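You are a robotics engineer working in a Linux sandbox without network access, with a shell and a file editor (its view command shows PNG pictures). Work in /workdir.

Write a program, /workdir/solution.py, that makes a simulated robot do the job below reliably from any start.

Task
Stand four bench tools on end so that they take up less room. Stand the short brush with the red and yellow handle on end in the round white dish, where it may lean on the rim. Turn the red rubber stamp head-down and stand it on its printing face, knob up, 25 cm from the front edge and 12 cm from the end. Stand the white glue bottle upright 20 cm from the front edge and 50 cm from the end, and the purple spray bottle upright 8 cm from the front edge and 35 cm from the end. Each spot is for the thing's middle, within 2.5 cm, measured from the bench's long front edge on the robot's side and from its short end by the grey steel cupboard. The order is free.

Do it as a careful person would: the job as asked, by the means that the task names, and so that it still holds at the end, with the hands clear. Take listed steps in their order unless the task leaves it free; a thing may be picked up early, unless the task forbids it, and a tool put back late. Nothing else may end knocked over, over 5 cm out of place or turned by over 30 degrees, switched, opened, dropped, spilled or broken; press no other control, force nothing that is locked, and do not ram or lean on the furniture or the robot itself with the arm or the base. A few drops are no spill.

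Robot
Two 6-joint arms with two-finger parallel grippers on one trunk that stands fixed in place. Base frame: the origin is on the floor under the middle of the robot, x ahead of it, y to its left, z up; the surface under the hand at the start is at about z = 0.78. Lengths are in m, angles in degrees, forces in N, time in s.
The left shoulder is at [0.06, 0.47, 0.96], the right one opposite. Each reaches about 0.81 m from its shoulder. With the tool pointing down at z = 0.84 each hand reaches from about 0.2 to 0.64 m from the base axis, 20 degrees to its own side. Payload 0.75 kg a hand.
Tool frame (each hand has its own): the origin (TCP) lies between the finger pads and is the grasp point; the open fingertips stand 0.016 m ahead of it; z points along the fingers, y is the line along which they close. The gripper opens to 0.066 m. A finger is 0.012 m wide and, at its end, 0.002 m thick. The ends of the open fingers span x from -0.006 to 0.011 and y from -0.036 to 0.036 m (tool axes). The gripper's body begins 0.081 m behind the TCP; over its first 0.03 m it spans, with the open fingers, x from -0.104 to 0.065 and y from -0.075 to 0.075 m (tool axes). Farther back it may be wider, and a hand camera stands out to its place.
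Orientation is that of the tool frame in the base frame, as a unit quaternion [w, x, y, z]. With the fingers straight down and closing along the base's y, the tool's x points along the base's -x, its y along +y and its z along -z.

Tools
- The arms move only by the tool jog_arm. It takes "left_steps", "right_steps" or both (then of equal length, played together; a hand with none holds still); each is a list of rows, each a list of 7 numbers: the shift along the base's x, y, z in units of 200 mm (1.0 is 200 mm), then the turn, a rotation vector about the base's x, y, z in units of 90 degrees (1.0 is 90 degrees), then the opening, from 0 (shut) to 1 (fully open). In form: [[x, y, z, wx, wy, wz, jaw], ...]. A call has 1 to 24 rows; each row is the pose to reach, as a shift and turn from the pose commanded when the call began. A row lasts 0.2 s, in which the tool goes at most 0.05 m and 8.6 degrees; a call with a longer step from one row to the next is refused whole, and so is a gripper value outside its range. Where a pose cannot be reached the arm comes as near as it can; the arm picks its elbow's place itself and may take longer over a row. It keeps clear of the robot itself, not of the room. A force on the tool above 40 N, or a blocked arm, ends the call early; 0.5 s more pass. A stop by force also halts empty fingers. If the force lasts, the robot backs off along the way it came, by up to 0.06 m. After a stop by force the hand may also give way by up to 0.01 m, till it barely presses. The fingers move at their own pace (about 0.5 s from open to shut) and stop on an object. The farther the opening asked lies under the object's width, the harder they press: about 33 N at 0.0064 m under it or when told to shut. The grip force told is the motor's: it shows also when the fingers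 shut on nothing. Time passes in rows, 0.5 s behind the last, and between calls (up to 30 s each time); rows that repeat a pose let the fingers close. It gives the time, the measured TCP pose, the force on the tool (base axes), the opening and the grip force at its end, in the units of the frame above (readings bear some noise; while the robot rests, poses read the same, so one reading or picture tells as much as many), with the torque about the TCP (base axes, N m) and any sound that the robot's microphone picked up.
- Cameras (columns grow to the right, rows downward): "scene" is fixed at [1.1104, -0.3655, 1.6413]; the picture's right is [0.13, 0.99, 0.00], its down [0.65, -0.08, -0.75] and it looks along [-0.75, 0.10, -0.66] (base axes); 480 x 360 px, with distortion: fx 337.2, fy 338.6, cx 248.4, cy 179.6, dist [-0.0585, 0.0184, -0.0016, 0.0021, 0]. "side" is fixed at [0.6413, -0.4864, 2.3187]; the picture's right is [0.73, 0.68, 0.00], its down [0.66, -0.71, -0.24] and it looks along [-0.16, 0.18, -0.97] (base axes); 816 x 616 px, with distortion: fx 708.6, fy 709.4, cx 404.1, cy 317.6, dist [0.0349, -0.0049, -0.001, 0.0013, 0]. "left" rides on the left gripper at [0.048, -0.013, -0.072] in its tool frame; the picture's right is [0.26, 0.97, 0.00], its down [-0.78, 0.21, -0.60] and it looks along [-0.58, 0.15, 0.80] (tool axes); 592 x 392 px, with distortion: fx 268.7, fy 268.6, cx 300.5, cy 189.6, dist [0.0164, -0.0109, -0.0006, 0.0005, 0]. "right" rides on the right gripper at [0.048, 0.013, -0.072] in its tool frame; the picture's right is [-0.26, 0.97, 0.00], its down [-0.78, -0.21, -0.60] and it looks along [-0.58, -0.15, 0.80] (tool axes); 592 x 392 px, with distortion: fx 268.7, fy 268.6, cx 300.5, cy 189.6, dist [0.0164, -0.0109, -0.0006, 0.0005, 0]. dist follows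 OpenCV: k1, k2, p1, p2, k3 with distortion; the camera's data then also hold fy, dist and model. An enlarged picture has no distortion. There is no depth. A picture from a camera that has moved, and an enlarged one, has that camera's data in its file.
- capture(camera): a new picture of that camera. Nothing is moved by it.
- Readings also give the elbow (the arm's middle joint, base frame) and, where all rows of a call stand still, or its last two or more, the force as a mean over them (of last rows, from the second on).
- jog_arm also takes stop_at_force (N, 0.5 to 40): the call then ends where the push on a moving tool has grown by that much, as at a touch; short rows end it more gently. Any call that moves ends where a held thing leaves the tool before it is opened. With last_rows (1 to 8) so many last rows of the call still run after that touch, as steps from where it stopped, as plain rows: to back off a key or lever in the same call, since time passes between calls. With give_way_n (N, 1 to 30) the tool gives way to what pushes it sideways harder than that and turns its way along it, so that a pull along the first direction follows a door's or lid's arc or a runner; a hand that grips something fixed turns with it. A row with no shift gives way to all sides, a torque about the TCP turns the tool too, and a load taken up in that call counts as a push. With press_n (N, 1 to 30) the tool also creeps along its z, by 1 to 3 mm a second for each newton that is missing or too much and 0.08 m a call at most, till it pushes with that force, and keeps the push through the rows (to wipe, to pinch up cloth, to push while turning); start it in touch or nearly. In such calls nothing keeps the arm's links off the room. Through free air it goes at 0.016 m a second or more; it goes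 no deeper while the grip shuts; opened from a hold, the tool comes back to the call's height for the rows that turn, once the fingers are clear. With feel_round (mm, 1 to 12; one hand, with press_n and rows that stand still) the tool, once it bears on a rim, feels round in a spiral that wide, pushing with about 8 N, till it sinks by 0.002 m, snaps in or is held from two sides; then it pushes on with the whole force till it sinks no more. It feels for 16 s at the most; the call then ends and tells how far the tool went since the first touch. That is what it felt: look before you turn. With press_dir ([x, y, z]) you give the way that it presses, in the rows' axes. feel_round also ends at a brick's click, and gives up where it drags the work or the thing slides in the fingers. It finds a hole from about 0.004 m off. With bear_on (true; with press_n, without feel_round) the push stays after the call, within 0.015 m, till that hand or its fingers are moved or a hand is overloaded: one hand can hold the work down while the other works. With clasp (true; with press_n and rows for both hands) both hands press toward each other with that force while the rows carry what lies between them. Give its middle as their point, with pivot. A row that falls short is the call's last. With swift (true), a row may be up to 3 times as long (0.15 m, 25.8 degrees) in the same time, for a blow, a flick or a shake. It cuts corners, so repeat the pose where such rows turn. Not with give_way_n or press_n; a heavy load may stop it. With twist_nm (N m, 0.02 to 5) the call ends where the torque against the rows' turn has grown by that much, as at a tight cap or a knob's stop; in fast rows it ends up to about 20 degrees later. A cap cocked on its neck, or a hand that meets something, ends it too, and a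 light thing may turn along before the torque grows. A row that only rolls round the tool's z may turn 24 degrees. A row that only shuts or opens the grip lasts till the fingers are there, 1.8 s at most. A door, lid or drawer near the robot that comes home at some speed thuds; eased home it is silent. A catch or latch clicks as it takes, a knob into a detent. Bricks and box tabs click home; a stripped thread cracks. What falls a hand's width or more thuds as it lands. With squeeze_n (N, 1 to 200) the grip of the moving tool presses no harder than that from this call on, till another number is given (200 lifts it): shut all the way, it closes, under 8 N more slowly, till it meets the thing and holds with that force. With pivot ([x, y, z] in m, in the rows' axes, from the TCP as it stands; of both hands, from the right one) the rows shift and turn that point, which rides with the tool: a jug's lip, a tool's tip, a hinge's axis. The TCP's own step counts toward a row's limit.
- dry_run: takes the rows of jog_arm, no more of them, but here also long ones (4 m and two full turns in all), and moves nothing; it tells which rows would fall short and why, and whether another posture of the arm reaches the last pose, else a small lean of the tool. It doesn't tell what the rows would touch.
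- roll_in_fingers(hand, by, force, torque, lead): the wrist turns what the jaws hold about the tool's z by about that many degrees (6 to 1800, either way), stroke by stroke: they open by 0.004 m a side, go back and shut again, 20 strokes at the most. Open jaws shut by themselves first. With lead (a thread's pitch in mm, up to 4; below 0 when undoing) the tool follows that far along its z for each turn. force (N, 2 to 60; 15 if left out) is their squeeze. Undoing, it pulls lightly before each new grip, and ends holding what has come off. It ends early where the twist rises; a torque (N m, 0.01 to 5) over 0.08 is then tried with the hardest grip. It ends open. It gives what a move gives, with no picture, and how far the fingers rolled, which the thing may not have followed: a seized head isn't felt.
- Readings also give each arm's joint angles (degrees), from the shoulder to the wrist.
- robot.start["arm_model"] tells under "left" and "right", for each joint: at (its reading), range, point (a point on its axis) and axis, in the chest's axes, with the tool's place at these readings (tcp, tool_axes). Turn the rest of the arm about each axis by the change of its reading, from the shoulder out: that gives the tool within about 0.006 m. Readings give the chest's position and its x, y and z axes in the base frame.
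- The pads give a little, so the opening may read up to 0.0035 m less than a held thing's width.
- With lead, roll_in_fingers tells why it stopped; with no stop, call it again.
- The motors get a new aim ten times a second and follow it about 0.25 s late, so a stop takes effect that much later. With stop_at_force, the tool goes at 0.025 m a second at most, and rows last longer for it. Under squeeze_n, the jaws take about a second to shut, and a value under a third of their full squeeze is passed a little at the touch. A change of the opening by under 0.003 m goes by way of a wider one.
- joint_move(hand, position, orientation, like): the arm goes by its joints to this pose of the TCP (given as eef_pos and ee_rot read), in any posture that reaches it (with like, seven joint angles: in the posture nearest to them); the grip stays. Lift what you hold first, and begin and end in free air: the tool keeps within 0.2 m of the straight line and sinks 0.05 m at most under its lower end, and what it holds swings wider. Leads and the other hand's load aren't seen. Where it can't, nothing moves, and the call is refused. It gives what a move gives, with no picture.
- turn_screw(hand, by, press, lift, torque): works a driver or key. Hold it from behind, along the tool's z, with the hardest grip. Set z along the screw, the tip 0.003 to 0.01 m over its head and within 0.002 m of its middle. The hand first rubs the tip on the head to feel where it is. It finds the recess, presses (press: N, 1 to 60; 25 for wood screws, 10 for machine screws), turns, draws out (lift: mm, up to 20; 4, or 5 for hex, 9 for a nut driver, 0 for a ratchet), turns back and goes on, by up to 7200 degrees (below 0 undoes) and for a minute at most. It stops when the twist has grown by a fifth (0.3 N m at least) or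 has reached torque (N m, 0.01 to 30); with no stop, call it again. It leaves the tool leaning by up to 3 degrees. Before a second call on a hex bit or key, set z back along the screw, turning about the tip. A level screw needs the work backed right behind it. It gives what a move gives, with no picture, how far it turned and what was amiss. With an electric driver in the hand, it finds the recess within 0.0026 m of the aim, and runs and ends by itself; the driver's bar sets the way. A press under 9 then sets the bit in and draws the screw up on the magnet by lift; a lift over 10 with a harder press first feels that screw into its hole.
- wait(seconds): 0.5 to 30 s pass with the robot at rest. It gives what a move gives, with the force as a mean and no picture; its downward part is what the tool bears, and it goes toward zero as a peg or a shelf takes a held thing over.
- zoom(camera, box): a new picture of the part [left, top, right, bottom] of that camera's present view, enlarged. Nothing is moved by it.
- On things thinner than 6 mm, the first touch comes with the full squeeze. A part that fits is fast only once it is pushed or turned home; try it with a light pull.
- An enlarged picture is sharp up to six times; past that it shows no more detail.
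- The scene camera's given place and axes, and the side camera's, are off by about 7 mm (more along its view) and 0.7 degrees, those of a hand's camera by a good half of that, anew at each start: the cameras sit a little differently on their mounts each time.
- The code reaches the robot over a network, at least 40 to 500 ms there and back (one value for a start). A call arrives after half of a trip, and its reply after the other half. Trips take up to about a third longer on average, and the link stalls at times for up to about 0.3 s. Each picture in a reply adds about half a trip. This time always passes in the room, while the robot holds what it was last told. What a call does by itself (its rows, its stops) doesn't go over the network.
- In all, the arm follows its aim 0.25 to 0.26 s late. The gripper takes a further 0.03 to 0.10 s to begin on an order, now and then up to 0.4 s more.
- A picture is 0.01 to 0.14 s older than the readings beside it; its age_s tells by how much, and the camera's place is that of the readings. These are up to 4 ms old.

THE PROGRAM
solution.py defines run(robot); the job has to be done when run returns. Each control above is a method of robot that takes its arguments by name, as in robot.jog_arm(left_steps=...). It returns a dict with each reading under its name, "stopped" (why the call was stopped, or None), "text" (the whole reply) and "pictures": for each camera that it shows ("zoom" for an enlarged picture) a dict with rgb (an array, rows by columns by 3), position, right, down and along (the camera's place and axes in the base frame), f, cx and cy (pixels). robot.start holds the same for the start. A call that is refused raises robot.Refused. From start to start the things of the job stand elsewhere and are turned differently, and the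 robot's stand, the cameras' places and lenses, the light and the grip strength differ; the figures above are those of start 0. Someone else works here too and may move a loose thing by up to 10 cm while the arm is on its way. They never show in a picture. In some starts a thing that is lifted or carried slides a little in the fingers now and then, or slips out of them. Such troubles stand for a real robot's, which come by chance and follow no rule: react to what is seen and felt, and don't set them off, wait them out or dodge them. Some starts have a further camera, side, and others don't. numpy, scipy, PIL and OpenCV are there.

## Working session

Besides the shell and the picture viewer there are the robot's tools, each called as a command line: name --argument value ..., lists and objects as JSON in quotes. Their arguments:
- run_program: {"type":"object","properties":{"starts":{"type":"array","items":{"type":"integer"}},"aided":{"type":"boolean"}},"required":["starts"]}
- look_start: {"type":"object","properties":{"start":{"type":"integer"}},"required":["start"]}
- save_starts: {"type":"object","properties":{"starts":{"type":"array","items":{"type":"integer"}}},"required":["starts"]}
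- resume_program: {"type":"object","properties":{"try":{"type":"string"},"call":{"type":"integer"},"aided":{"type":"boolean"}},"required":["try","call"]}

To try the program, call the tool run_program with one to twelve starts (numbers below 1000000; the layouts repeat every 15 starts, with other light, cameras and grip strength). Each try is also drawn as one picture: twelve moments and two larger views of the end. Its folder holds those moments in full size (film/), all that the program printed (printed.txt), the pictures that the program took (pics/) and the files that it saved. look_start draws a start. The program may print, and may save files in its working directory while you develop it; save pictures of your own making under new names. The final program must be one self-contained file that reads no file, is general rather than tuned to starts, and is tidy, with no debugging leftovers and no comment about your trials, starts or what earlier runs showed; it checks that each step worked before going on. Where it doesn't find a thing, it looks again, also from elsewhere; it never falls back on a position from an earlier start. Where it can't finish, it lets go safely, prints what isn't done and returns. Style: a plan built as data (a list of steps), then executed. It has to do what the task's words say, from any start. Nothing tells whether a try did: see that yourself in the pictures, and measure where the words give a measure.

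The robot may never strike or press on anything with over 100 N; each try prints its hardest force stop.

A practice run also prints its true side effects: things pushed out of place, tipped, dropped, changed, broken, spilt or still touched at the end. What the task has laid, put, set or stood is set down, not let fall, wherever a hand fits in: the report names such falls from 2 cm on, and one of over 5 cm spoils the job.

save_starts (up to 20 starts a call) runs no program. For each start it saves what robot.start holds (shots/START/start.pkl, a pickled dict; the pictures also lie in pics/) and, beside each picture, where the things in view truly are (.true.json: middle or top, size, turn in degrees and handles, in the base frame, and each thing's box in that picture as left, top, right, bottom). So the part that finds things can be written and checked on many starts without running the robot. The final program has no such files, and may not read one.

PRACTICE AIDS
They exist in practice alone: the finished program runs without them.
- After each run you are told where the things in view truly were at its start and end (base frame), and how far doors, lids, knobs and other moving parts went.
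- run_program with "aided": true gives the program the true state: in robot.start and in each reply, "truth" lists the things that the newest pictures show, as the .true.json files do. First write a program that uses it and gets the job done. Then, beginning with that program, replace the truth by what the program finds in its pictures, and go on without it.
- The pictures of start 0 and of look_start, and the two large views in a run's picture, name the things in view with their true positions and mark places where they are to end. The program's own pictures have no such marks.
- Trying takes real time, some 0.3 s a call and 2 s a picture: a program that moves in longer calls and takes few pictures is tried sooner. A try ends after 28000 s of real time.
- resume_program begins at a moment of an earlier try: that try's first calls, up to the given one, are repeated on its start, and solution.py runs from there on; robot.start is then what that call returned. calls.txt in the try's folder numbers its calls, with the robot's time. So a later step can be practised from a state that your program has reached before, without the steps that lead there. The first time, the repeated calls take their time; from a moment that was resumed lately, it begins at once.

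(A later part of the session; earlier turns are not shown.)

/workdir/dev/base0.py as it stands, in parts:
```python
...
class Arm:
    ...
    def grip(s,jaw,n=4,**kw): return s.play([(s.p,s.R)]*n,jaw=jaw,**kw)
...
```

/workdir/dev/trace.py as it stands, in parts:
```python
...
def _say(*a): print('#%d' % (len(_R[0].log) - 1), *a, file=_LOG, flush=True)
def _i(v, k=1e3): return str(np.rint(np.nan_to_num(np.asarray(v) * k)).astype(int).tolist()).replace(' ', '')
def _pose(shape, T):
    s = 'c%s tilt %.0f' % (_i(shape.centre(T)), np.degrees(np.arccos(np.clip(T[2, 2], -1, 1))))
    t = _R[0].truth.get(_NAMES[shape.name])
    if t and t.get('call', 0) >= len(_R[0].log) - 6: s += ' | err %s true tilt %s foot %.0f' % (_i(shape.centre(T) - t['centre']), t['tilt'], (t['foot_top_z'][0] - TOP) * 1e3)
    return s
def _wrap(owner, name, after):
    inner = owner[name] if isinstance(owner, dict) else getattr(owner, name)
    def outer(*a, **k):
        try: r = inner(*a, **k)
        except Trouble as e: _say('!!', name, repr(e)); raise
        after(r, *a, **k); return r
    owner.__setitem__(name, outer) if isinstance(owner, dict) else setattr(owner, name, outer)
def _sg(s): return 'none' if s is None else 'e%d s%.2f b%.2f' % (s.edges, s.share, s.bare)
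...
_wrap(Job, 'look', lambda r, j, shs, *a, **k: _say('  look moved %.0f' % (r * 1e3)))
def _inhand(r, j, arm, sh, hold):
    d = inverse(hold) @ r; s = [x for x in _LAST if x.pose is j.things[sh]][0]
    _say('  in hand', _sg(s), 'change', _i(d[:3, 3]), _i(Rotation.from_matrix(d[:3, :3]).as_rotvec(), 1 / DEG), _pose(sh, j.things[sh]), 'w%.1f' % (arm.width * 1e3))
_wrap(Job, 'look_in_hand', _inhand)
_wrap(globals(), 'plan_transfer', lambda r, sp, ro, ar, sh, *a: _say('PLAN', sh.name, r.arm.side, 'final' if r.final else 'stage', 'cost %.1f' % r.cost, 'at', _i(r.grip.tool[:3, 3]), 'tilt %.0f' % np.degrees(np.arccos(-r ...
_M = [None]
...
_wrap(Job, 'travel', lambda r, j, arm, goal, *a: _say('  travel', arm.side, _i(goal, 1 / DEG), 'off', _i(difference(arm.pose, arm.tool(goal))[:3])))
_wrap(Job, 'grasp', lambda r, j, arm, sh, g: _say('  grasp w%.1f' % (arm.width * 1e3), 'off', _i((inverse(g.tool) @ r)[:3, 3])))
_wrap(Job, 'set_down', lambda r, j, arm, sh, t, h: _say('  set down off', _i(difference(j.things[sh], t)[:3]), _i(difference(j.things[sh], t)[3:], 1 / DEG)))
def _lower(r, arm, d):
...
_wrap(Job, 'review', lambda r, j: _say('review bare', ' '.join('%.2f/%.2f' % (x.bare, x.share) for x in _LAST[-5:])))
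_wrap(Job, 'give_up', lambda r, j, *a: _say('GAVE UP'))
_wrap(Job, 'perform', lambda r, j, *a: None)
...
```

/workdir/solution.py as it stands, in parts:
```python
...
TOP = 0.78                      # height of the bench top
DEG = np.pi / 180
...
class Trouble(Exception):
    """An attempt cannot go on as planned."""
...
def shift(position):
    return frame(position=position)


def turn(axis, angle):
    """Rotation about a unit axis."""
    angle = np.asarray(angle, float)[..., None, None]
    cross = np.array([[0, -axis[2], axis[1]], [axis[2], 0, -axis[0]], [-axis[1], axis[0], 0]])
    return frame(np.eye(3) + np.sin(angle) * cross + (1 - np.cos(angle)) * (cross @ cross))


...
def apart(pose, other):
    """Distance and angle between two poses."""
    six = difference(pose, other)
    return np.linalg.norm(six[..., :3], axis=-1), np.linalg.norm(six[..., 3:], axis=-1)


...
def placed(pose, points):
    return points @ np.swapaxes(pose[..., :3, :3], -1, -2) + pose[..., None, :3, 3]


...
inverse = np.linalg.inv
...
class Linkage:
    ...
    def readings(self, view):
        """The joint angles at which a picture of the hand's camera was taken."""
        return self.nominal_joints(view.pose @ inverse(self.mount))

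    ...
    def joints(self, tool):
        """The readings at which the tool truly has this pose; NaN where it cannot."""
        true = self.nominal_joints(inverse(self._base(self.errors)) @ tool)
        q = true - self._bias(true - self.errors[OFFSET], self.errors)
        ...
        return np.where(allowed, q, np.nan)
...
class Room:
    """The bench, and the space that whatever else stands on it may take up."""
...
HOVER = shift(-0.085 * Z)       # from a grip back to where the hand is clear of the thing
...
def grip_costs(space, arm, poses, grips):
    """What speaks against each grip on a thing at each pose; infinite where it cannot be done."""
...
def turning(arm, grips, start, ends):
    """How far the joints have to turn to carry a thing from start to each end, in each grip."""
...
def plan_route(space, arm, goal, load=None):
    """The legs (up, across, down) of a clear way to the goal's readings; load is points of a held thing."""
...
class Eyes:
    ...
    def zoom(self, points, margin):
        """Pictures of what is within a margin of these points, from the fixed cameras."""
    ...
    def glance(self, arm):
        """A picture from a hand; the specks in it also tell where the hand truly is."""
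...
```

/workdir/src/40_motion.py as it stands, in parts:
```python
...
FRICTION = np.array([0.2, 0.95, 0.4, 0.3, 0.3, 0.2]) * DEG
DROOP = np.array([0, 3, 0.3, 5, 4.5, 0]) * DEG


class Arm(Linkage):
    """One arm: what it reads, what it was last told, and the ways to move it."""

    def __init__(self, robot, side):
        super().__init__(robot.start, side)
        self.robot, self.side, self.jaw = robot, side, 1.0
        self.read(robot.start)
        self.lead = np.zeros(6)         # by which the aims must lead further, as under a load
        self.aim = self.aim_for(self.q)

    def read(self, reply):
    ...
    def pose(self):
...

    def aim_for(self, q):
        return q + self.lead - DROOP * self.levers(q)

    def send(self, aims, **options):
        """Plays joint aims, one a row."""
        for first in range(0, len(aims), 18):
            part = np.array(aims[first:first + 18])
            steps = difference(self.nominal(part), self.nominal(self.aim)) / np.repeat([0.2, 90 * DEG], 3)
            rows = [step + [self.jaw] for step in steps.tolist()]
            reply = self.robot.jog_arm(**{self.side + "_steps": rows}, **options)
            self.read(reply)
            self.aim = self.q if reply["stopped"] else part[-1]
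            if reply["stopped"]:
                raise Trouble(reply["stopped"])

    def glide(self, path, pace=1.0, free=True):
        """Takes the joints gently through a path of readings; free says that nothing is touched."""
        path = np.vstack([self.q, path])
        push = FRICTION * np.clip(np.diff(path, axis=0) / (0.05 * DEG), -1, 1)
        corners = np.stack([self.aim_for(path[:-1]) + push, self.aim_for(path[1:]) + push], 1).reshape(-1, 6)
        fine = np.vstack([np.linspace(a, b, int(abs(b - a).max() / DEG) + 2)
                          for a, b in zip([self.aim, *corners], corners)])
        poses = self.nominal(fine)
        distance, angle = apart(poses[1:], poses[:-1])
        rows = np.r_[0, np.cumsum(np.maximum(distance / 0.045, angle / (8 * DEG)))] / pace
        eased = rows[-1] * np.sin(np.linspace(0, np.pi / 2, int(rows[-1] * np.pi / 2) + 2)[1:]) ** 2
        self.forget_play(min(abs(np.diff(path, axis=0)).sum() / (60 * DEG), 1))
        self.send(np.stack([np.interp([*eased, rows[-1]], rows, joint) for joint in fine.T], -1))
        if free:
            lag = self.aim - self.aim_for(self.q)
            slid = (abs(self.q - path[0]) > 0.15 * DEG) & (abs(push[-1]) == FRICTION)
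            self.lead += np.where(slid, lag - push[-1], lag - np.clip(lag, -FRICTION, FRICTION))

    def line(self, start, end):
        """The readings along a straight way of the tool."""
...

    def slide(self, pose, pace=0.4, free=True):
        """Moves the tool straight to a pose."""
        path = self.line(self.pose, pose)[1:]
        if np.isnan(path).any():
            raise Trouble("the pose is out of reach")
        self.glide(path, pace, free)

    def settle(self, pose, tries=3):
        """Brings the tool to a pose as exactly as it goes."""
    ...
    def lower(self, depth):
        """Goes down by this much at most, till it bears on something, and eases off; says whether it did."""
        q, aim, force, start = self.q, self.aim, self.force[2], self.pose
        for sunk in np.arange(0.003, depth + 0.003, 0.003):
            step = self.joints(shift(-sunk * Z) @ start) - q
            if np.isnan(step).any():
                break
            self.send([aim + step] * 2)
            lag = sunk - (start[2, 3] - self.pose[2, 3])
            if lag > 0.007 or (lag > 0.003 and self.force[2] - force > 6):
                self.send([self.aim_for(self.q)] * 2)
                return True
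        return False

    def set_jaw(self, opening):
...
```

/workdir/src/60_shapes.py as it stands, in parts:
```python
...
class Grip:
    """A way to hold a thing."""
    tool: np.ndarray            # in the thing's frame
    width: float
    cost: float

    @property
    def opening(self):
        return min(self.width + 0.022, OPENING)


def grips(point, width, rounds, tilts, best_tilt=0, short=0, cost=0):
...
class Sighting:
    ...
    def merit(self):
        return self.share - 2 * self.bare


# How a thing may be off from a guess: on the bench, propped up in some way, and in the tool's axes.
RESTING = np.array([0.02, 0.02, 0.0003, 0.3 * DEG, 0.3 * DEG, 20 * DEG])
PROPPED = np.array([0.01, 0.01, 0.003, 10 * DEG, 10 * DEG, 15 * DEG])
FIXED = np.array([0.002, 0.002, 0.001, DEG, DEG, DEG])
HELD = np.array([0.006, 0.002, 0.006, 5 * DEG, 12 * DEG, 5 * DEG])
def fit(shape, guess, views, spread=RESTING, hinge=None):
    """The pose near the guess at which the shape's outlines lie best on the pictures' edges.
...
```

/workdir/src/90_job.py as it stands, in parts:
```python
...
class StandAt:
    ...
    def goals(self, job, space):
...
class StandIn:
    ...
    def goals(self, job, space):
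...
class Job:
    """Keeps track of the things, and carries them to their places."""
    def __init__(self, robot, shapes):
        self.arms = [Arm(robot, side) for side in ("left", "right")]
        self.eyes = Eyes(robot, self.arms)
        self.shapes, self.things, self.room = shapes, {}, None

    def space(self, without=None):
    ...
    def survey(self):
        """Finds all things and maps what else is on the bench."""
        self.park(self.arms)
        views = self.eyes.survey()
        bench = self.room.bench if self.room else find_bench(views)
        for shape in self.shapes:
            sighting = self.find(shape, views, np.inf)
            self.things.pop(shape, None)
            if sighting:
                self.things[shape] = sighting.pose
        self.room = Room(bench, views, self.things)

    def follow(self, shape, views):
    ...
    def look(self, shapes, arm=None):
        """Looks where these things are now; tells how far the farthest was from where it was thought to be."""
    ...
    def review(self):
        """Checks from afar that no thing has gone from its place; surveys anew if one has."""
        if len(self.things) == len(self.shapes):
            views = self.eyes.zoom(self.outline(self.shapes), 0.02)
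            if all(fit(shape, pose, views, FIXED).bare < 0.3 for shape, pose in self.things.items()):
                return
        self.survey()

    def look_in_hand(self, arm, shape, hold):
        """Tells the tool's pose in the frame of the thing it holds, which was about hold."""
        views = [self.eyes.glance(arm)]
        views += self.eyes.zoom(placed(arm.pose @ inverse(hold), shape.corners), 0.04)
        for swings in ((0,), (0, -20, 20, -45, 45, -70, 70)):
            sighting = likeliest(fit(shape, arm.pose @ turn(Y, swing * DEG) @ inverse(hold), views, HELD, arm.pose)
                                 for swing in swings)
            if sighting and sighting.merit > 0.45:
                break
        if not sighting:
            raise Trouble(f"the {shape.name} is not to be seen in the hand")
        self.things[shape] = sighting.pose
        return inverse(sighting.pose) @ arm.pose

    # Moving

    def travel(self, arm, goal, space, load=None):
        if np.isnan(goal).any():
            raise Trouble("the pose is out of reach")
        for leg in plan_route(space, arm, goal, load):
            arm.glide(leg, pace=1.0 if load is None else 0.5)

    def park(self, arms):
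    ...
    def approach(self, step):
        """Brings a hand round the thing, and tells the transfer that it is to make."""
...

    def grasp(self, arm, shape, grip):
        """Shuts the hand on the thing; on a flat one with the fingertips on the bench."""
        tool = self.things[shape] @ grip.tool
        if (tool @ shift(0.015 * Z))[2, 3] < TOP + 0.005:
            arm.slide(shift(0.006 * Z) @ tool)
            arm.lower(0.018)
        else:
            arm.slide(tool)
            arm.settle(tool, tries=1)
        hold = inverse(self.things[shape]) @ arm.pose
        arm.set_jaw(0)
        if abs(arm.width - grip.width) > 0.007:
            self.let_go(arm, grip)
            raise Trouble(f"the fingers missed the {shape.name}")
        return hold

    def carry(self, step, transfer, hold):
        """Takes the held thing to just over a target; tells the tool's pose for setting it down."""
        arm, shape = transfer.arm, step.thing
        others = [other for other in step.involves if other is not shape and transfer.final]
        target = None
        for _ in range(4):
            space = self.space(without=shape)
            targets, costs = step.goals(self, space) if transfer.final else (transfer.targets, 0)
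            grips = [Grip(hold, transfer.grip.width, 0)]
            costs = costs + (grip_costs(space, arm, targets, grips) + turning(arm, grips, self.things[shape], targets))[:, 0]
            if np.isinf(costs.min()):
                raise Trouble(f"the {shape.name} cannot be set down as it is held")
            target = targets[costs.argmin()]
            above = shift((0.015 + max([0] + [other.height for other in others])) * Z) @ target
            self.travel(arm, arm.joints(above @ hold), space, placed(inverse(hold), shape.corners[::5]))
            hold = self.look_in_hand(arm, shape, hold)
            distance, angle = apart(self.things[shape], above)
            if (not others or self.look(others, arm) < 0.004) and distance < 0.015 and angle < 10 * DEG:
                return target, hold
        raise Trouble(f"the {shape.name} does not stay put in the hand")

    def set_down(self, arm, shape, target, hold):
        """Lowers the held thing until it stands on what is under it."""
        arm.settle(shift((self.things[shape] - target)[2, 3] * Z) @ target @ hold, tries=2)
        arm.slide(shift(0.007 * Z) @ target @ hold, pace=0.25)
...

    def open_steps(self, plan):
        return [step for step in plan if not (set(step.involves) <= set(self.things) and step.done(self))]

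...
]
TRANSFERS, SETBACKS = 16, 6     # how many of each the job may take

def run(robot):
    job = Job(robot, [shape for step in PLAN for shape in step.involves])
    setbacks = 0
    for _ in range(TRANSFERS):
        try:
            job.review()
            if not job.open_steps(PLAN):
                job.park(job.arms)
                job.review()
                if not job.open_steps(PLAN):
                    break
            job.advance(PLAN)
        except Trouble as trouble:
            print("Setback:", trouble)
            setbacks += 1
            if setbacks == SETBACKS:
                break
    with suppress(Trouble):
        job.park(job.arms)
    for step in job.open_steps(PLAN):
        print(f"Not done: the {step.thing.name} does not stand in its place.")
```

```bash
cd /workdir; python3 - <<'E'
f='src/40_motion.py'; s=open(f).read()
s=s.replace('''DROOP = np.array([0, 3, 0.3, 5, 4.5, 0]) * DEG
''','''DROOP = np.array([0, 3, 0.3, 5, 4.5, 0]) * DEG


def friction(step):
    """By which the aims must lead for the joints to make this step."""
    return FRICTION * np.clip(step / (0.05 * DEG), -1, 1)
''')
s=s.replace('''            reply = self.robot.jog_arm(**{self.side + "_steps": rows}, **options)
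''','''            try:
                reply = self.robot.jog_arm(**{self.side + "_steps": rows})
            except self.robot.Refused as refusal:
                raise Trouble(f"a move was refused: {refusal}") from refusal
''').replace('def send(self, aims, **options):','def send(self, aims):')
s=s.replace('''    def glide(self, path, pace=1.0, free=True):
        """Takes the joints gently through a path of readings; free says that nothing is touched."""
        path = np.vstack([self.q, path])
        push = FRICTION * np.clip(np.diff(path, axis=0) / (0.05 * DEG), -1, 1)
''','''    def glide(self, path, pace=1.0):
        """Takes the joints gently through a path of readings."""
        path = np.vstack([self.q, path])
        push = friction(np.diff(path, axis=0))
''')
s=s.replace('''        if free:
            lag = self.aim - self.aim_for(self.q)
            slid = (abs(self.q - path[0]) > 0.15 * DEG) & (abs(push[-1]) == FRICTION)
            self.lead += np.where(slid, lag - push[-1], lag - np.clip(lag, -FRICTION, FRICTION))
''','''        lag = self.aim - self.aim_for(self.q)
        slid = (abs(self.q - path[0]) > 0.15 * DEG) & (abs(push[-1]) == FRICTION)
        self.lead += np.where(slid, lag - push[-1], lag - np.clip(lag, -FRICTION, FRICTION))
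''')
s=s.replace('def slide(self, pose, pace=0.4, free=True):','def slide(self, pose, pace=0.4):').replace('self.glide(path, pace, free)','self.glide(path, pace)')
s=s.replace('''        q, aim, force, start = self.q, self.aim, self.force[2], self.pose
        for sunk in np.arange(0.003, depth + 0.003, 0.003):
            step = self.joints(shift(-sunk * Z) @ start) - q
            if np.isnan(step).any():
                break
            self.send([aim + step] * 2)
            lag = sunk - (start[2, 3] - self.pose[2, 3])
            if lag > 0.007 or (lag > 0.003 and self.force[2] - force > 6):
''','''        start, q, least = self.pose, self.q, np.inf
        for sunk in np.arange(0.003, depth + 0.003, 0.003):
            before, q = q, self.joints(shift(-sunk * Z) @ start)
            if np.isnan(q).any():
                break
            self.send([self.aim_for(q) + friction(q - before)] * 2)
            lag, least = sunk - (start[2, 3] - self.pose[2, 3]), min(least, self.force[2])
            if lag > 0.007 or (lag > 0.003 and self.force[2] - least > 6):
''')
s=s.replace('''        self.robot, self.side, self.jaw = robot, side, 1.0
''','''        self.robot, self.side, self.jaw = robot, side, 1.0
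        self.hold = None                # the tool's pose in the frame of the thing it last took
''')
s=s.replace('''    def aim_for(self, q):''','''    @property
    def holding(self):
        return self.jaw == 0 and self.width > 0.005

    def aim_for(self, q):''')
open(f,'w').write(s)

f='src/90_job.py'; s=open(f).read()
a=s.index('    def look_in_hand'); b=s.index('    # Moving')
s=s[:a]+'''    def look_in_hand(self, arm, shape):
        """Looks how the thing sits in the fingers: it may have slid down, or swung about their line."""
        if not arm.holding:
            raise Trouble(f"the {shape.name} has slipped out of the hand")
        views = [self.eyes.glance(arm)]
        views += self.eyes.zoom(placed(arm.pose @ inverse(arm.hold), shape.corners), 0.04)
        unmoved, *moved = (
            fit(shape, shift(-slid * Z) @ arm.pose @ turn(Y, swing * DEG) @ inverse(arm.hold), views, HELD, arm.pose)
            for slid in (0, 0.012, 0.024) for swing in (0, -20, 20, -45, 45, -70, 70))
        sighting = max(moved, key=lambda sighting: sighting.evidence)
        if sighting.evidence < 1.3 * unmoved.evidence:
            sighting = unmoved
        if not sighting.sure:
            raise Trouble(f"the {shape.name} is not to be seen in the hand")
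        self.things[shape], arm.hold = sighting.pose, inverse(sighting.pose) @ arm.pose

'''+s[b:]
a=s.index('    def grasp'); b=s.index('    def open_steps')
s=s[:a]+'''    def grasp(self, arm, shape, grip):
        """Shuts the hand on the thing; on a flat one with the fingertips on the bench."""
        tool = self.things[shape] @ grip.tool
        if (tool @ shift(0.015 * Z))[2, 3] < TOP + 0.005:
            arm.slide(shift(0.006 * Z) @ tool)
            arm.lower(0.018)
        else:
            arm.slide(tool)
            arm.settle(tool, tries=1)
        arm.hold = inverse(self.things[shape]) @ arm.pose
        arm.set_jaw(0)
        if abs(arm.width - grip.width) > 0.007:
            raise Trouble(f"the fingers missed the {shape.name}")

    def lift(self, arm, shape):
        """Raises the thing a little, and checks that it has come along."""
        taken = arm.hold[:3, 3]
        arm.settle(shift(0.02 * Z) @ arm.pose, tries=2)
        self.look_in_hand(arm, shape)
        if np.linalg.norm(arm.hold[:3, 3] - taken) > 0.01:
            raise Trouble(f"the {shape.name} has slid in the fingers")

    def carry(self, step, transfer):
        """Takes the held thing to just over a target, and tells that target."""
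        arm, shape = transfer.arm, step.thing
        others = [other for other in step.involves if other is not shape and transfer.final]
        for _ in range(4):
            space = self.space(without=shape)
            targets, costs = step.goals(self, space) if transfer.final else (transfer.targets, 0)
            grips = [Grip(arm.hold, transfer.grip.width, 0)]
            costs = costs + (grip_costs(space, arm, targets, grips)
                             + turning(arm, grips, self.things[shape], targets))[:, 0]
            if np.isinf(costs.min()):
                raise Trouble(f"the {shape.name} cannot be set down as it is held")
            target = targets[costs.argmin()]
            above = shift(max([0.015] + [other.height + 0.008 for other in others]) * Z) @ target
            self.travel(arm, arm.joints(above @ arm.hold), space, shape)
            self.look_in_hand(arm, shape)
            distance, angle = apart(self.things[shape], above)
            if (not others or self.look(others, arm) < 0.004) and distance < 0.015 and angle < 10 * DEG:
                return target
        raise Trouble(f"the {shape.name} does not stay put in the hand")

    def set_down(self, arm, shape, target):
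        """Lowers the held thing until it stands on what is under it."""
        height = max((self.things[shape] - target)[2, 3], 0.012)
        arm.settle(shift(height * Z) @ target @ arm.hold, tries=2)
        arm.slide(shift(0.007 * Z) @ target @ arm.hold, pace=0.25)
        if not arm.lower(0.027):
            raise Trouble(f"the {shape.name} does not touch down")
        self.things[shape] = arm.pose @ inverse(arm.hold)
        self.things[shape][2, 3] = target[2, 3]

    def put_back(self, arm, shape, tool):
        """Lowers the held thing where the tool took it."""
        if np.linalg.norm((arm.pose - tool)[:2, 3]) > 0.01:
            lowest = placed(tool @ inverse(arm.hold), shape.corners)[:, 2].min()
            with suppress(Trouble):
                above = shift((max(TOP - lowest, 0) + 0.015) * Z) @ tool
                self.travel(arm, arm.joints(above), self.space(without=shape), shape)
        arm.lower(0.25)

    def let_go(self, arm, grip):
        """Opens the hand and draws it clear."""
        arm.set_jaw(max(grip.opening, arm.width + 0.015))
        arm.slide(arm.pose @ HOVER, pace=0.3)

    def perform(self, step):
        """Takes a thing to its place, or to a stage on its way there."""
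        transfer = self.approach(step)
        arm, shape = transfer.arm, step.thing
        taken_at = self.things[shape] @ transfer.grip.tool
        try:
            self.grasp(arm, shape, transfer.grip)
            self.lift(arm, shape)
            self.set_down(arm, shape, self.carry(step, transfer))
        except Trouble:
            if arm.holding:
                self.put_back(arm, shape, taken_at)
            raise
        finally:
            self.let_go(arm, transfer.grip)
        self.look([shape], arm)

'''+s[b:]
s=s.replace('''    def travel(self, arm, goal, space, load=None):
        if np.isnan(goal).any():
            raise Trouble("the pose is out of reach")
        for leg in plan_route(space, arm, goal, load):
            arm.glide(leg, pace=1.0 if load is None else 0.5)
''','''    def travel(self, arm, goal, space, held=None):
        if np.isnan(goal).any():
            raise Trouble("the pose is out of reach")
        load = placed(inverse(arm.hold), held.corners[::5]) if held else None
        for leg in plan_route(space, arm, goal, load):
            arm.glide(leg, pace=0.5 if held else 1.0)
''')
s=s.replace('''        """Checks from afar that no thing has gone from its place; surveys anew if one has."""
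        if len(self.things) == len(self.shapes):''','''        """Checks from afar that no thing has gone from its place; surveys anew if in doubt."""
        if len(self.things) == len(self.shapes) and not self.in_doubt:''')
s=s.replace('''        self.shapes, self.things, self.room = shapes, {}, None
''','''        self.shapes, self.things, self.room, self.in_doubt = shapes, {}, None, True
''').replace('''        self.room = Room(bench, views, self.things)
''','''        self.room, self.in_doubt = Room(bench, views, self.things), False
''').replace('''            setbacks += 1
''','''            job.in_doubt, setbacks = True, setbacks + 1
''').replace('TRANSFERS, SETBACKS = 16, 6 ','TRANSFERS, SETBACKS = 20, 8 ')
open(f,'w').write(s)

f='src/60_shapes.py'; s=open(f).read()
s=s.replace('''        return self.share - 2 * self.bare
''','''        return self.share - 2 * self.bare

    @property
    def evidence(self):
        return self.edges * max(self.merit, 0)
''')
open(f,'w').write(s)

f='dev/trace.py'; s=open(f).read()
a=s.index('def _inhand'); b=s.index("_wrap(globals(), 'plan_transfer'")
s=s[:a]+'''_inner_inhand = Job.look_in_hand
def _inhand(j, arm, sh):
    hold = arm.hold; _inner_inhand(j, arm, sh)
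    d = inverse(hold) @ arm.hold; s = [x for x in _LAST if x.pose is j.things[sh]][0]
    _say('  in hand', _sg(s), 'change', _i(d[:3, 3]), _i(Rotation.from_matrix(d[:3, :3]).as_rotvec(), 1 / DEG), _pose(sh, j.things[sh]), 'w%.1f' % (arm.width * 1e3))
Job.look_in_hand = _inhand
'''+s[b:]
s=s.replace("inverse(g.tool) @ r)","inverse(g.tool) @ arm.hold)").replace("lambda r, j, arm, sh, t, h: _say('  set down","lambda r, j, arm, sh, t: _say('  set down").replace("_wrap(Job, 'give_up', lambda r, j, *a: _say('GAVE UP'))","_wrap(Job, 'put_back', lambda r, j, *a: _say('GAVE UP'))")
open(f,'w').write(s)
E
python3 dev/mk.py 99 dev/rec.py dev/trace.py; python3 -c "import ast;ast.parse(open('solution.py').read())"; python3 -m pyflakes solution.py 2>/dev/null | head; df -h /workdir | tail -1; du -sh runs
```

```text
/dev/vda        252G  2.4G   79G   3% /
668M	runs
```

run_program --starts '[7,8,9,10,11,12,13,14]' --aided true

```text
start 7: the program ran to its end; ended at 581 s after 323 calls; force stops 0; side effects: none; picture: runs/015_start7/film.png
truly, at the start (base frame, m): suede brush middle [0.254, -0.03, 0.79], turned 106.0 degrees; dip dish top [0.415, -0.031, 0.788], turned 135.0 degrees; shoe cleaner spray middle [0.292, 0.28, 0.892], turned 0.0 degrees; bench end top [0.37, 0.11, 0.78], turned -90.0 degrees; pre-inked stamp middle [0.516, 0.121, 0.795], turned -91.0 degrees; glue bottle middle [0.354, -0.27, 0.867], turned -147.0 degrees; packing strip top [0.34, -0.47, 0.78], turned -90.0 degrees; shoe cleaner spray trigger middle [0.261, 0.28, 0.96], turned to -0.0 degrees (shut 0.0, open 20.0); solid toe form middle [0.326, 0.12, 0.796], turned -90.0 degrees; short end of the ankle strap middle [0.511, -0.179, 0.866]; dipping dish middle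 [0.415, -0.031, 0.803], turned 135.0 degrees; short end of the ankle strap middle [0.512, -0.267, 0.866]; ankle strap middle [0.548, -0.212, 0.843]; parcel scale tare button middle [0.514, -0.07, 0.799], slid to -0.0 (shut 0.0, open 0.002); heat dial middle [0.638, 0.235, 0.84], turned to -45.0 degrees (shut -45.0, open 45.0); silver left shoe ankle chain middle [0.569, -0.219, 0.827], turned to 0.0 degrees (shut -70.0, open 70.0)
truly, at the end (base frame, m): suede brush middle [0.431, -0.029, 0.854], turned -15.0 degrees; dip dish top [0.415, -0.031, 0.788], turned 135.0 degrees; shoe cleaner spray middle [0.282, -0.001, 0.892], turned -61.0 degrees; bench end top [0.37, 0.11, 0.78], turned -90.0 degrees; pre-inked stamp middle [0.451, 0.227, 0.816], turned -60.0 degrees; glue bottle middle [0.403, -0.15, 0.867], turned -157.0 degrees; packing strip top [0.34, -0.47, 0.78], turned -90.0 degrees
truly, parts that move: shoe cleaner spray trigger turns from 0 (shut) to 20 (open) degrees: -0 at the start, -0 to -0 on the way, -0 at the end; parcel scale tare button slides from 0 (shut) to 2 (open) mm: -0 at the start, -0 to -0 on the way, -0 at the end; heat dial turns from -45 (shut) to 45 (open) degrees: -45 at the start, -45 to -45 on the way, -45 at the end; silver left shoe ankle chain turns from -70 (shut) to 70 (open) degrees: 0 at the start, 0 to 0 on the way, 0 at the end; silver right shoe ankle chain turns from -70 (shut) to 70 (open) degrees: 0 at the start, 0 to 0 on the way, 0 at the end; blower switch turns from -12 (shut) to 12 (open) degrees: -12 at the start, -12 to -12 on the way, -12 at the end; blower head turns from -30 (shut) to 25 (open) degrees: -0 at the start, -0 to -0 on the way, -0 at the end; print key slides from 0 (shut) to 2 (open) mm: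 -0 at the start, -0 to -0 on the way, -0 at the end
Setback: the spray bottle has slid in the fingers

start 8: the program ran to its end; ended at 478 s after 270 calls; force stops 0; side effects: none; picture: runs/015_start8/film.png
truly, at the start (base frame, m): suede brush middle [0.274, 0.035, 0.79], turned -53.0 degrees; dip dish top [0.4, -0.047, 0.788], turned -177.0 degrees; shoe cleaner spray middle [0.264, 0.286, 0.892], turned 0.0 degrees; bench end top [0.37, 0.11, 0.78], turned -90.0 degrees; pre-inked stamp middle [0.516, 0.121, 0.795], turned -91.0 degrees; glue bottle middle [0.305, -0.157, 0.867], turned -64.0 degrees; packing strip top [0.34, -0.47, 0.78], turned -90.0 degrees; shoe cleaner spray trigger middle [0.233, 0.286, 0.96], turned to -0.0 degrees (shut 0.0, open 20.0); dipping dish middle [0.4, -0.047, 0.803], turned -177.0 degrees; short end of the ankle strap middle [0.511, -0.179, 0.866]; short end of the ankle strap middle [0.512, -0.268, 0.866]; parcel scale tare button middle [0.514, -0.07, 0.799], slid to -0.0 (shut 0.0, open 0.002); ankle strap middle [0.548, -0.212, 0.843]; solid toe form middle [0.326, 0.12, 0.796], turned -90.0 degrees; silver left shoe ankle chain middle [0.569, -0.219, 0.827], turned to 0.0 degrees (shut -70.0, open 70.0); ankle strap middle [0.544, -0.304, 0.841]
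truly, at the end (base frame, m): suede brush middle [0.402, -0.063, 0.854], turned -103.0 degrees; dip dish top [0.4, -0.047, 0.788], turned -177.0 degrees; shoe cleaner spray middle [0.284, 0.003, 0.892], turned -62.0 degrees; bench end top [0.37, 0.11, 0.78], turned -90.0 degrees; pre-inked stamp middle [0.459, 0.227, 0.816], turned -61.0 degrees; glue bottle middle [0.406, -0.149, 0.867], turned -54.0 degrees; packing strip top [0.34, -0.47, 0.78], turned -90.0 degrees
truly, parts that move: shoe cleaner spray trigger turns from 0 (shut) to 20 (open) degrees: -0 at the start, -0 to -0 on the way, -0 at the end; parcel scale tare button slides from 0 (shut) to 2 (open) mm: -0 at the start, -0 to -0 on the way, -0 at the end; silver left shoe ankle chain turns from -70 (shut) to 70 (open) degrees: 0 at the start, 0 to 0 on the way, 0 at the end; silver right shoe ankle chain turns from -70 (shut) to 70 (open) degrees: 0 at the start, 0 to 0 on the way, 0 at the end; blower head turns from -30 (shut) to 25 (open) degrees: -0 at the start, -0 to -0 on the way, -0 at the end; blower switch turns from -12 (shut) to 12 (open) degrees: -12 at the start, -12 to -12 on the way, -12 at the end; heat dial turns from -45 (shut) to 45 (open) degrees: -45 at the start, -45 to -45 on the way, -45 at the end; blower fan turns from 0 (shut) to 360 (open) degrees: 0 at the start, 0 to 0 on the way, 0 at the end

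start 9: the program ran to its end; ended at 854 s after 444 calls; force stops 0; side effects: none; picture: runs/015_start9/film.png
truly, at the start (base frame, m): suede brush middle [0.241, -0.049, 0.79], turned 71.0 degrees; dip dish top [0.41, 0.021, 0.788], turned -56.0 degrees; shoe cleaner spray middle [0.269, 0.226, 0.892], turned 0.0 degrees; bench end top [0.37, 0.16, 0.78], turned -90.0 degrees; pre-inked stamp middle [0.516, 0.171, 0.795], turned -91.0 degrees; glue bottle middle [0.335, -0.262, 0.867], turned -100.0 degrees; packing strip top [0.34, -0.42, 0.78], turned -90.0 degrees; shoe cleaner spray trigger middle [0.238, 0.226, 0.96], turned to -0.0 degrees (shut 0.0, open 20.0); short end of the ankle strap middle [0.511, -0.129, 0.866]; short end of the ankle strap middle [0.512, -0.217, 0.866]; dipping dish middle [0.41, 0.021, 0.803], turned -56.0 degrees; ankle strap middle [0.548, -0.162, 0.843]; parcel scale tare button middle [0.514, -0.02, 0.799], slid to -0.0 (shut 0.0, open 0.002); solid toe form middle [0.326, 0.17, 0.796], turned -90.0 degrees; silver left shoe ankle chain middle [0.569, -0.169, 0.827], turned to 0.0 degrees (shut -70.0, open 70.0); ankle strap middle [0.544, -0.253, 0.841]
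truly, at the end (base frame, m): suede brush middle [0.413, 0.035, 0.854], turned 96.0 degrees; dip dish top [0.41, 0.021, 0.788], turned -56.0 degrees; shoe cleaner spray middle [0.28, 0.046, 0.892], turned 15.0 degrees; bench end top [0.37, 0.16, 0.78], turned -90.0 degrees; pre-inked stamp middle [0.453, 0.278, 0.816], turned -61.0 degrees; glue bottle middle [0.402, -0.099, 0.867], turned -60.0 degrees; packing strip top [0.34, -0.42, 0.78], turned -90.0 degrees; lid of the front GOLD EU 36 box middle [0.289, -0.898, 0.938], turned -89.0 degrees
truly, parts that move: shoe cleaner spray trigger turns from 0 (shut) to 20 (open) degrees: -0 at the start, -0 to -0 on the way, -0 at the end; parcel scale tare button slides from 0 (shut) to 2 (open) mm: -0 at the start, -0 to -0 on the way, -0 at the end; silver left shoe ankle chain turns from -70 (shut) to 70 (open) degrees: 0 at the start, 0 to 0 on the way, 0 at the end; silver right shoe ankle chain turns from -70 (shut) to 70 (open) degrees: 0 at the start, 0 to 0 on the way, 0 at the end; print key slides from 0 (shut) to 2 (open) mm: -0 at the start, -0 to -0 on the way, -0 at the end; blower switch turns from -12 (shut) to 12 (open) degrees: -12 at the start, -12 to -12 on the way, -12 at the end; blower head turns from -30 (shut) to 25 (open) degrees: -0 at the start, -0 to -0 on the way, -0 at the end; heat dial turns from -45 (shut) to 45 (open) degrees: -45 at the start, -45 to -45 on the way, -45 at the end
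Setback: the spray bottle has slid in the fingers
Setback: stopped in row 1 (left hand): the held thing left the tool; the commanded pose is now the measured one

start 10: the program ran to its end; ended at 797 s after 467 calls; force stops 0; side effects: none; picture: runs/015_start10/film.png
truly, at the start (base frame, m): suede brush middle [0.299, 0.059, 0.79], turned -162.0 degrees; dip dish top [0.457, -0.032, 0.788], turned 30.0 degrees; shoe cleaner spray middle [0.349, 0.262, 0.892], turned 0.0 degrees; bench end top [0.42, 0.11, 0.78], turned -90.0 degrees; pre-inked stamp middle [0.566, 0.121, 0.795], turned -91.0 degrees; glue bottle middle [0.375, -0.295, 0.867], turned 153.0 degrees; packing strip top [0.39, -0.47, 0.78], turned -90.0 degrees; shoe cleaner spray trigger middle [0.318, 0.262, 0.96], turned to -0.0 degrees (shut 0.0, open 20.0); solid toe form middle [0.378, 0.121, 0.796], turned -89.0 degrees; dipping dish middle [0.457, -0.032, 0.803], turned 30.0 degrees; short end of the ankle strap middle [0.561, -0.179, 0.866]; parcel scale tare button middle [0.564, -0.07, 0.799], slid to -0.0 (shut 0.0, open 0.002); short end of the ankle strap middle [0.562, -0.267, 0.866]; ankle strap middle [0.598, -0.212, 0.843]; heat dial middle [0.688, 0.235, 0.84], turned to -45.0 degrees (shut -45.0, open 45.0); blower switch middle [0.689, 0.16, 0.836], turned to -12.0 degrees (shut -12.0, open 12.0)
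truly, at the end (base frame, m): suede brush middle [0.471, -0.039, 0.854], turned -19.0 degrees; dip dish top [0.457, -0.032, 0.788], turned 30.0 degrees; shoe cleaner spray middle [0.337, 0.002, 0.892], turned -60.0 degrees; bench end top [0.42, 0.11, 0.78], turned -90.0 degrees; pre-inked stamp middle [0.501, 0.226, 0.816], turned -75.0 degrees; glue bottle middle [0.45, -0.152, 0.867], turned 133.0 degrees; packing strip top [0.39, -0.47, 0.78], turned -90.0 degrees
truly, parts that move: shoe cleaner spray trigger turns from 0 (shut) to 20 (open) degrees: -0 at the start, -0 to -0 on the way, -0 at the end; parcel scale tare button slides from 0 (shut) to 2 (open) mm: -0 at the start, -0 to -0 on the way, -0 at the end; heat dial turns from -45 (shut) to 45 (open) degrees: -45 at the start, -45 to -45 on the way, -45 at the end; blower switch turns from -12 (shut) to 12 (open) degrees: -12 at the start, -12 to -12 on the way, -12 at the end; silver left shoe ankle chain turns from -70 (shut) to 70 (open) degrees: 0 at the start, 0 to 0 on the way, 0 at the end; blower head turns from -30 (shut) to 25 (open) degrees: -0 at the start, -0 to -0 on the way, -0 at the end; silver right shoe ankle chain turns from -70 (shut) to 70 (open) degrees: 0 at the start, 0 to 0 on the way, 0 at the end; second drawer slides from 0 (shut) to 315 (open) mm: 0 at the start, 0 to 0 on the way, 0 at the end
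Setback: the spray bottle has slid in the fingers
Setback: the spray bottle has slid in the fingers
Setback: the spray bottle has slid in the fingers

start 11: the program ran to its end; ended at 3091 s after 1643 calls; force stops 0; side effects: none; picture: runs/015_start11/film.png
truly, at the start (base frame, m): suede brush middle [0.291, 0.08, 0.79], turned -128.0 degrees; dip dish top [0.453, 0.043, 0.788], turned -19.0 degrees; shoe cleaner spray middle [0.316, 0.263, 0.892], turned 0.0 degrees; bench end top [0.42, 0.16, 0.78], turned -90.0 degrees; pre-inked stamp middle [0.566, 0.171, 0.795], turned -91.0 degrees; glue bottle middle [0.374, -0.254, 0.867], turned -164.0 degrees; packing strip top [0.39, -0.42, 0.78], turned -90.0 degrees; shoe cleaner spray trigger middle [0.285, 0.263, 0.96], turned to -0.0 degrees (shut 0.0, open 20.0); short end of the ankle strap middle [0.561, -0.129, 0.866]; solid toe form middle [0.376, 0.17, 0.796], turned -90.0 degrees; dipping dish middle [0.453, 0.043, 0.803], turned -19.0 degrees; short end of the ankle strap middle [0.562, -0.217, 0.866]; ankle strap middle [0.598, -0.162, 0.843]; parcel scale tare button middle [0.564, -0.02, 0.799], slid to -0.0 (shut 0.0, open 0.002); ankle strap middle [0.594, -0.253, 0.841]; silver left shoe ankle chain middle [0.619, -0.169, 0.827], turned to 0.0 degrees (shut -70.0, open 70.0)
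truly, at the end (base frame, m): suede brush middle [0.425, 0.037, 0.823], turned 11.0 degrees; dip dish top [0.453, 0.043, 0.788], turned -19.0 degrees; shoe cleaner spray middle [0.316, 0.263, 0.892], turned 0.0 degrees; bench end top [0.42, 0.16, 0.78], turned -90.0 degrees; pre-inked stamp middle [0.315, -0.185, 0.816], turned 176.0 degrees; glue bottle middle [0.46, -0.097, 0.867], turned -111.0 degrees; packing strip top [0.39, -0.42, 0.78], turned -90.0 degrees; shoe cleaner spray trigger middle [0.285, 0.263, 0.96], turned to -0.0 degrees (shut 0.0, open 20.0); lid of the front GOLD EU 36 box middle [0.339, -0.898, 0.938], turned -89.0 degrees
truly, parts that move: shoe cleaner spray trigger turns from 0 (shut) to 20 (open) degrees: -0 at the start, -0 to -0 on the way, -0 at the end; parcel scale tare button slides from 0 (shut) to 2 (open) mm: -0 at the start, -0 to -0 on the way, -0 at the end; silver left shoe ankle chain turns from -70 (shut) to 70 (open) degrees: 0 at the start, 0 to 0 on the way, 0 at the end; silver right shoe ankle chain turns from -70 (shut) to 70 (open) degrees: 0 at the start, 0 to 0 on the way, 0 at the end; blower switch turns from -12 (shut) to 12 (open) degrees: -12 at the start, -12 to -12 on the way, -12 at the end; heat dial turns from -45 (shut) to 45 (open) degrees: -45 at the start, -45 to -45 on the way, -45 at the end; blower head turns from -30 (shut) to 25 (open) degrees: -0 at the start, -0 to -0 on the way, -0 at the end; print key slides from 0 (shut) to 2 (open) mm: -0 at the start, -0 to -0 on the way, -0 at the end
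Setback: the brush is not to be seen
Setback: the glue bottle has slid in the fingers
Not done: the brush does not stand in its place.
Not done: the spray bottle does not stand in its place.
Not done: the stamp does not stand in its place.

start 12: the program ran to its end; ended at 1434 s after 708 calls; force stops 0; side effects: none; picture: runs/015_start12/film.png
truly, at the start (base frame, m): suede brush middle [0.339, -0.066, 0.79], turned 174.0 degrees; dip dish top [0.468, -0.003, 0.788], turned 176.0 degrees; shoe cleaner spray middle [0.301, 0.182, 0.892], turned 1.0 degrees; bench end top [0.42, 0.11, 0.78], turned -90.0 degrees; pre-inked stamp middle [0.566, 0.121, 0.795], turned -91.0 degrees; glue bottle middle [0.37, -0.36, 0.867], turned 2.0 degrees; packing strip top [0.39, -0.47, 0.78], turned -90.0 degrees; shoe cleaner spray trigger middle [0.271, 0.182, 0.96], turned to -0.0 degrees (shut 0.0, open 20.0); solid toe form middle [0.376, 0.12, 0.796], turned -90.0 degrees; dipping dish middle [0.468, -0.003, 0.803], turned 176.0 degrees; short end of the ankle strap middle [0.561, -0.179, 0.866]; short end of the ankle strap middle [0.562, -0.267, 0.866]; parcel scale tare button middle [0.564, -0.07, 0.799], slid to -0.0 (shut 0.0, open 0.002); ankle strap middle [0.598, -0.212, 0.843]; silver left shoe ankle chain middle [0.619, -0.219, 0.827], turned to 0.0 degrees (shut -70.0, open 70.0); ankle strap middle [0.594, -0.303, 0.841]
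truly, at the end (base frame, m): suede brush middle [0.439, -0.001, 0.823], turned -6.0 degrees; dip dish top [0.468, -0.003, 0.788], turned 177.0 degrees; shoe cleaner spray middle [0.332, 0.001, 0.892], turned -46.0 degrees; bench end top [0.42, 0.11, 0.78], turned -90.0 degrees; pre-inked stamp middle [0.505, 0.228, 0.816], turned -75.0 degrees; glue bottle middle [0.458, -0.154, 0.867], turned 55.0 degrees; packing strip top [0.39, -0.47, 0.78], turned -90.0 degrees
truly, parts that move: shoe cleaner spray trigger turns from 0 (shut) to 20 (open) degrees: -0 at the start, -0 to -0 on the way, -0 at the end; parcel scale tare button slides from 0 (shut) to 2 (open) mm: -0 at the start, -0 to -0 on the way, -0 at the end; silver left shoe ankle chain turns from -70 (shut) to 70 (open) degrees: 0 at the start, 0 to 0 on the way, 0 at the end; heat dial turns from -45 (shut) to 45 (open) degrees: -45 at the start, -45 to -45 on the way, -45 at the end; blower switch turns from -12 (shut) to 12 (open) degrees: -12 at the start, -12 to -12 on the way, -12 at the end; blower head turns from -30 (shut) to 25 (open) degrees: -0 at the start, -0 to -0 on the way, -0 at the end; silver right shoe ankle chain turns from -70 (shut) to 70 (open) degrees: 0 at the start, 0 to 0 on the way, 0 at the end
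Setback: the brush is not to be seen
Setback: what is left cannot be found
Setback: what is left cannot be found
Setback: what is left cannot be found
Setback: what is left cannot be found
Setback: what is left cannot be found
Setback: what is left cannot be found
Setback: what is left cannot be found
Not done: the brush does not stand in its place.

start 13: the program ran to its end; ended at 1837 s after 873 calls; force stops 0; side effects: spray was dropped, not set down; shoe cleaner spray was let fall 6 cm into its place; picture: runs/015_start13/film.png
truly, at the start (base frame, m): suede brush middle [0.337, 0.054, 0.79], turned 78.0 degrees; dip dish top [0.465, -0.015, 0.788], turned -26.0 degrees; shoe cleaner spray middle [0.334, 0.218, 0.892], turned 0.0 degrees; bench end top [0.42, 0.11, 0.78], turned -90.0 degrees; pre-inked stamp middle [0.566, 0.121, 0.795], turned -91.0 degrees; glue bottle middle [0.372, -0.15, 0.867], turned 19.0 degrees; packing strip top [0.39, -0.47, 0.78], turned -90.0 degrees; shoe cleaner spray trigger middle [0.303, 0.218, 0.96], turned to -0.0 degrees (shut 0.0, open 20.0); dipping dish middle [0.465, -0.015, 0.803], turned -26.0 degrees; solid toe form middle [0.423, 0.126, 0.796], turned -90.0 degrees; short end of the ankle strap middle [0.561, -0.179, 0.866]; parcel scale tare button middle [0.564, -0.07, 0.799], slid to -0.0 (shut 0.0, open 0.002); short end of the ankle strap middle [0.562, -0.268, 0.866]; ankle strap middle [0.598, -0.212, 0.843]; silver left shoe ankle chain middle [0.619, -0.219, 0.827], turned to 0.0 degrees (shut -70.0, open 70.0); left party shoe middle [0.661, -0.185, 0.834], turned -86.0 degrees
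truly, at the end (base frame, m): suede brush middle [0.482, -0.009, 0.854], turned -3.0 degrees; dip dish top [0.465, -0.015, 0.788], turned -26.0 degrees; shoe cleaner spray middle [0.474, -0.597, 0.892], turned 162.0 degrees; bench end top [0.42, 0.11, 0.78], turned -90.0 degrees; pre-inked stamp middle [0.502, 0.229, 0.816], turned -75.0 degrees; glue bottle middle [0.454, -0.146, 0.867], turned 21.0 degrees; packing strip top [0.39, -0.47, 0.78], turned -90.0 degrees; shoe cleaner spray trigger middle [0.503, -0.606, 0.96], turned to -0.0 degrees (shut 0.0, open 20.0)
truly, parts that move: shoe cleaner spray trigger turns from 0 (shut) to 20 (open) degrees: -0 at the start, -0 to -0 on the way, -0 at the end; parcel scale tare button slides from 0 (shut) to 2 (open) mm: -0 at the start, -0 to -0 on the way, -0 at the end; silver left shoe ankle chain turns from -70 (shut) to 70 (open) degrees: 0 at the start, 0 to 0 on the way, 0 at the end; heat dial turns from -45 (shut) to 45 (open) degrees: -45 at the start, -45 to -45 on the way, -45 at the end; blower switch turns from -12 (shut) to 12 (open) degrees: -12 at the start, -12 to -12 on the way, -12 at the end; blower head turns from -30 (shut) to 25 (open) degrees: -0 at the start, -0 to -0 on the way, -0 at the end; silver right shoe ankle chain turns from -70 (shut) to 70 (open) degrees: 0 at the start, 0 to 0 on the way, 0 at the end; print key slides from 0 (shut) to 2 (open) mm: -0 at the start, -0 to -0 on the way, -0 at the end
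Setback: the glue bottle has slid in the fingers
Setback: stopped in row 12 (right hand): the held thing left the tool; the commanded pose is now the measured one
Setback: what is left cannot be found
Setback: what is left cannot be found
Setback: what is left cannot be found
Setback: what is left cannot be found
Setback: what is left cannot be found
Setback: what is left cannot be found
Not done: the spray bottle does not stand in its place.

start 14: the program ran to its end; ended at 513 s after 333 calls; force stops 0; side effects: none; picture: runs/015_start14/film.png
truly, at the start (base frame, m): suede brush middle [0.288, -0.081, 0.79], turned 78.0 degrees; dip dish top [0.413, -0.026, 0.788], turned -160.0 degrees; shoe cleaner spray middle [0.294, 0.27, 0.892], turned 0.0 degrees; bench end top [0.37, 0.11, 0.78], turned -90.0 degrees; pre-inked stamp middle [0.516, 0.121, 0.795], turned -91.0 degrees; glue bottle middle [0.346, -0.201, 0.867], turned 62.0 degrees; packing strip top [0.34, -0.47, 0.78], turned -90.0 degrees; shoe cleaner spray trigger middle [0.263, 0.27, 0.96], turned to -0.0 degrees (shut 0.0, open 20.0); short end of the ankle strap middle [0.511, -0.179, 0.866]; dipping dish middle [0.413, -0.026, 0.803], turned -160.0 degrees; short end of the ankle strap middle [0.512, -0.267, 0.866]; parcel scale tare button middle [0.514, -0.07, 0.799], slid to -0.0 (shut 0.0, open 0.002); ankle strap middle [0.548, -0.212, 0.843]; solid toe form middle [0.326, 0.12, 0.796], turned -90.0 degrees; silver left shoe ankle chain middle [0.569, -0.219, 0.827], turned to 0.0 degrees (shut -70.0, open 70.0); left party shoe middle [0.611, -0.185, 0.834], turned -86.0 degrees
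truly, at the end (base frame, m): suede brush middle [0.427, -0.019, 0.854], turned 18.0 degrees; dip dish top [0.413, -0.026, 0.788], turned -160.0 degrees; shoe cleaner spray middle [0.279, -0.003, 0.892], turned -61.0 degrees; bench end top [0.37, 0.11, 0.78], turned -90.0 degrees; pre-inked stamp middle [0.454, 0.226, 0.816], turned -15.0 degrees; glue bottle middle [0.402, -0.151, 0.867], turned 49.0 degrees; packing strip top [0.34, -0.47, 0.78], turned -90.0 degrees
truly, parts that move: shoe cleaner spray trigger turns from 0 (shut) to 20 (open) degrees: -0 at the start, -0 to -0 on the way, -0 at the end; parcel scale tare button slides from 0 (shut) to 2 (open) mm: -0 at the start, -0 to -0 on the way, -0 at the end; silver left shoe ankle chain turns from -70 (shut) to 70 (open) degrees: 0 at the start, 0 to 0 on the way, 0 at the end; silver right shoe ankle chain turns from -70 (shut) to 70 (open) degrees: 0 at the start, 0 to 0 on the way, 0 at the end; blower switch turns from -12 (shut) to 12 (open) degrees: -12 at the start, -12 to -12 on the way, -12 at the end; blower head turns from -30 (shut) to 25 (open) degrees: -0 at the start, -0 to -0 on the way, -0 at the end; heat dial turns from -45 (shut) to 45 (open) degrees: -45 at the start, -45 to -45 on the way, -45 at the end; blower fan turns from 0 (shut) to 360 (open) degrees: 0 at the start, 0 to 0 on the way, 0 at the end
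Setback: the spray bottle has slid in the fingers
```

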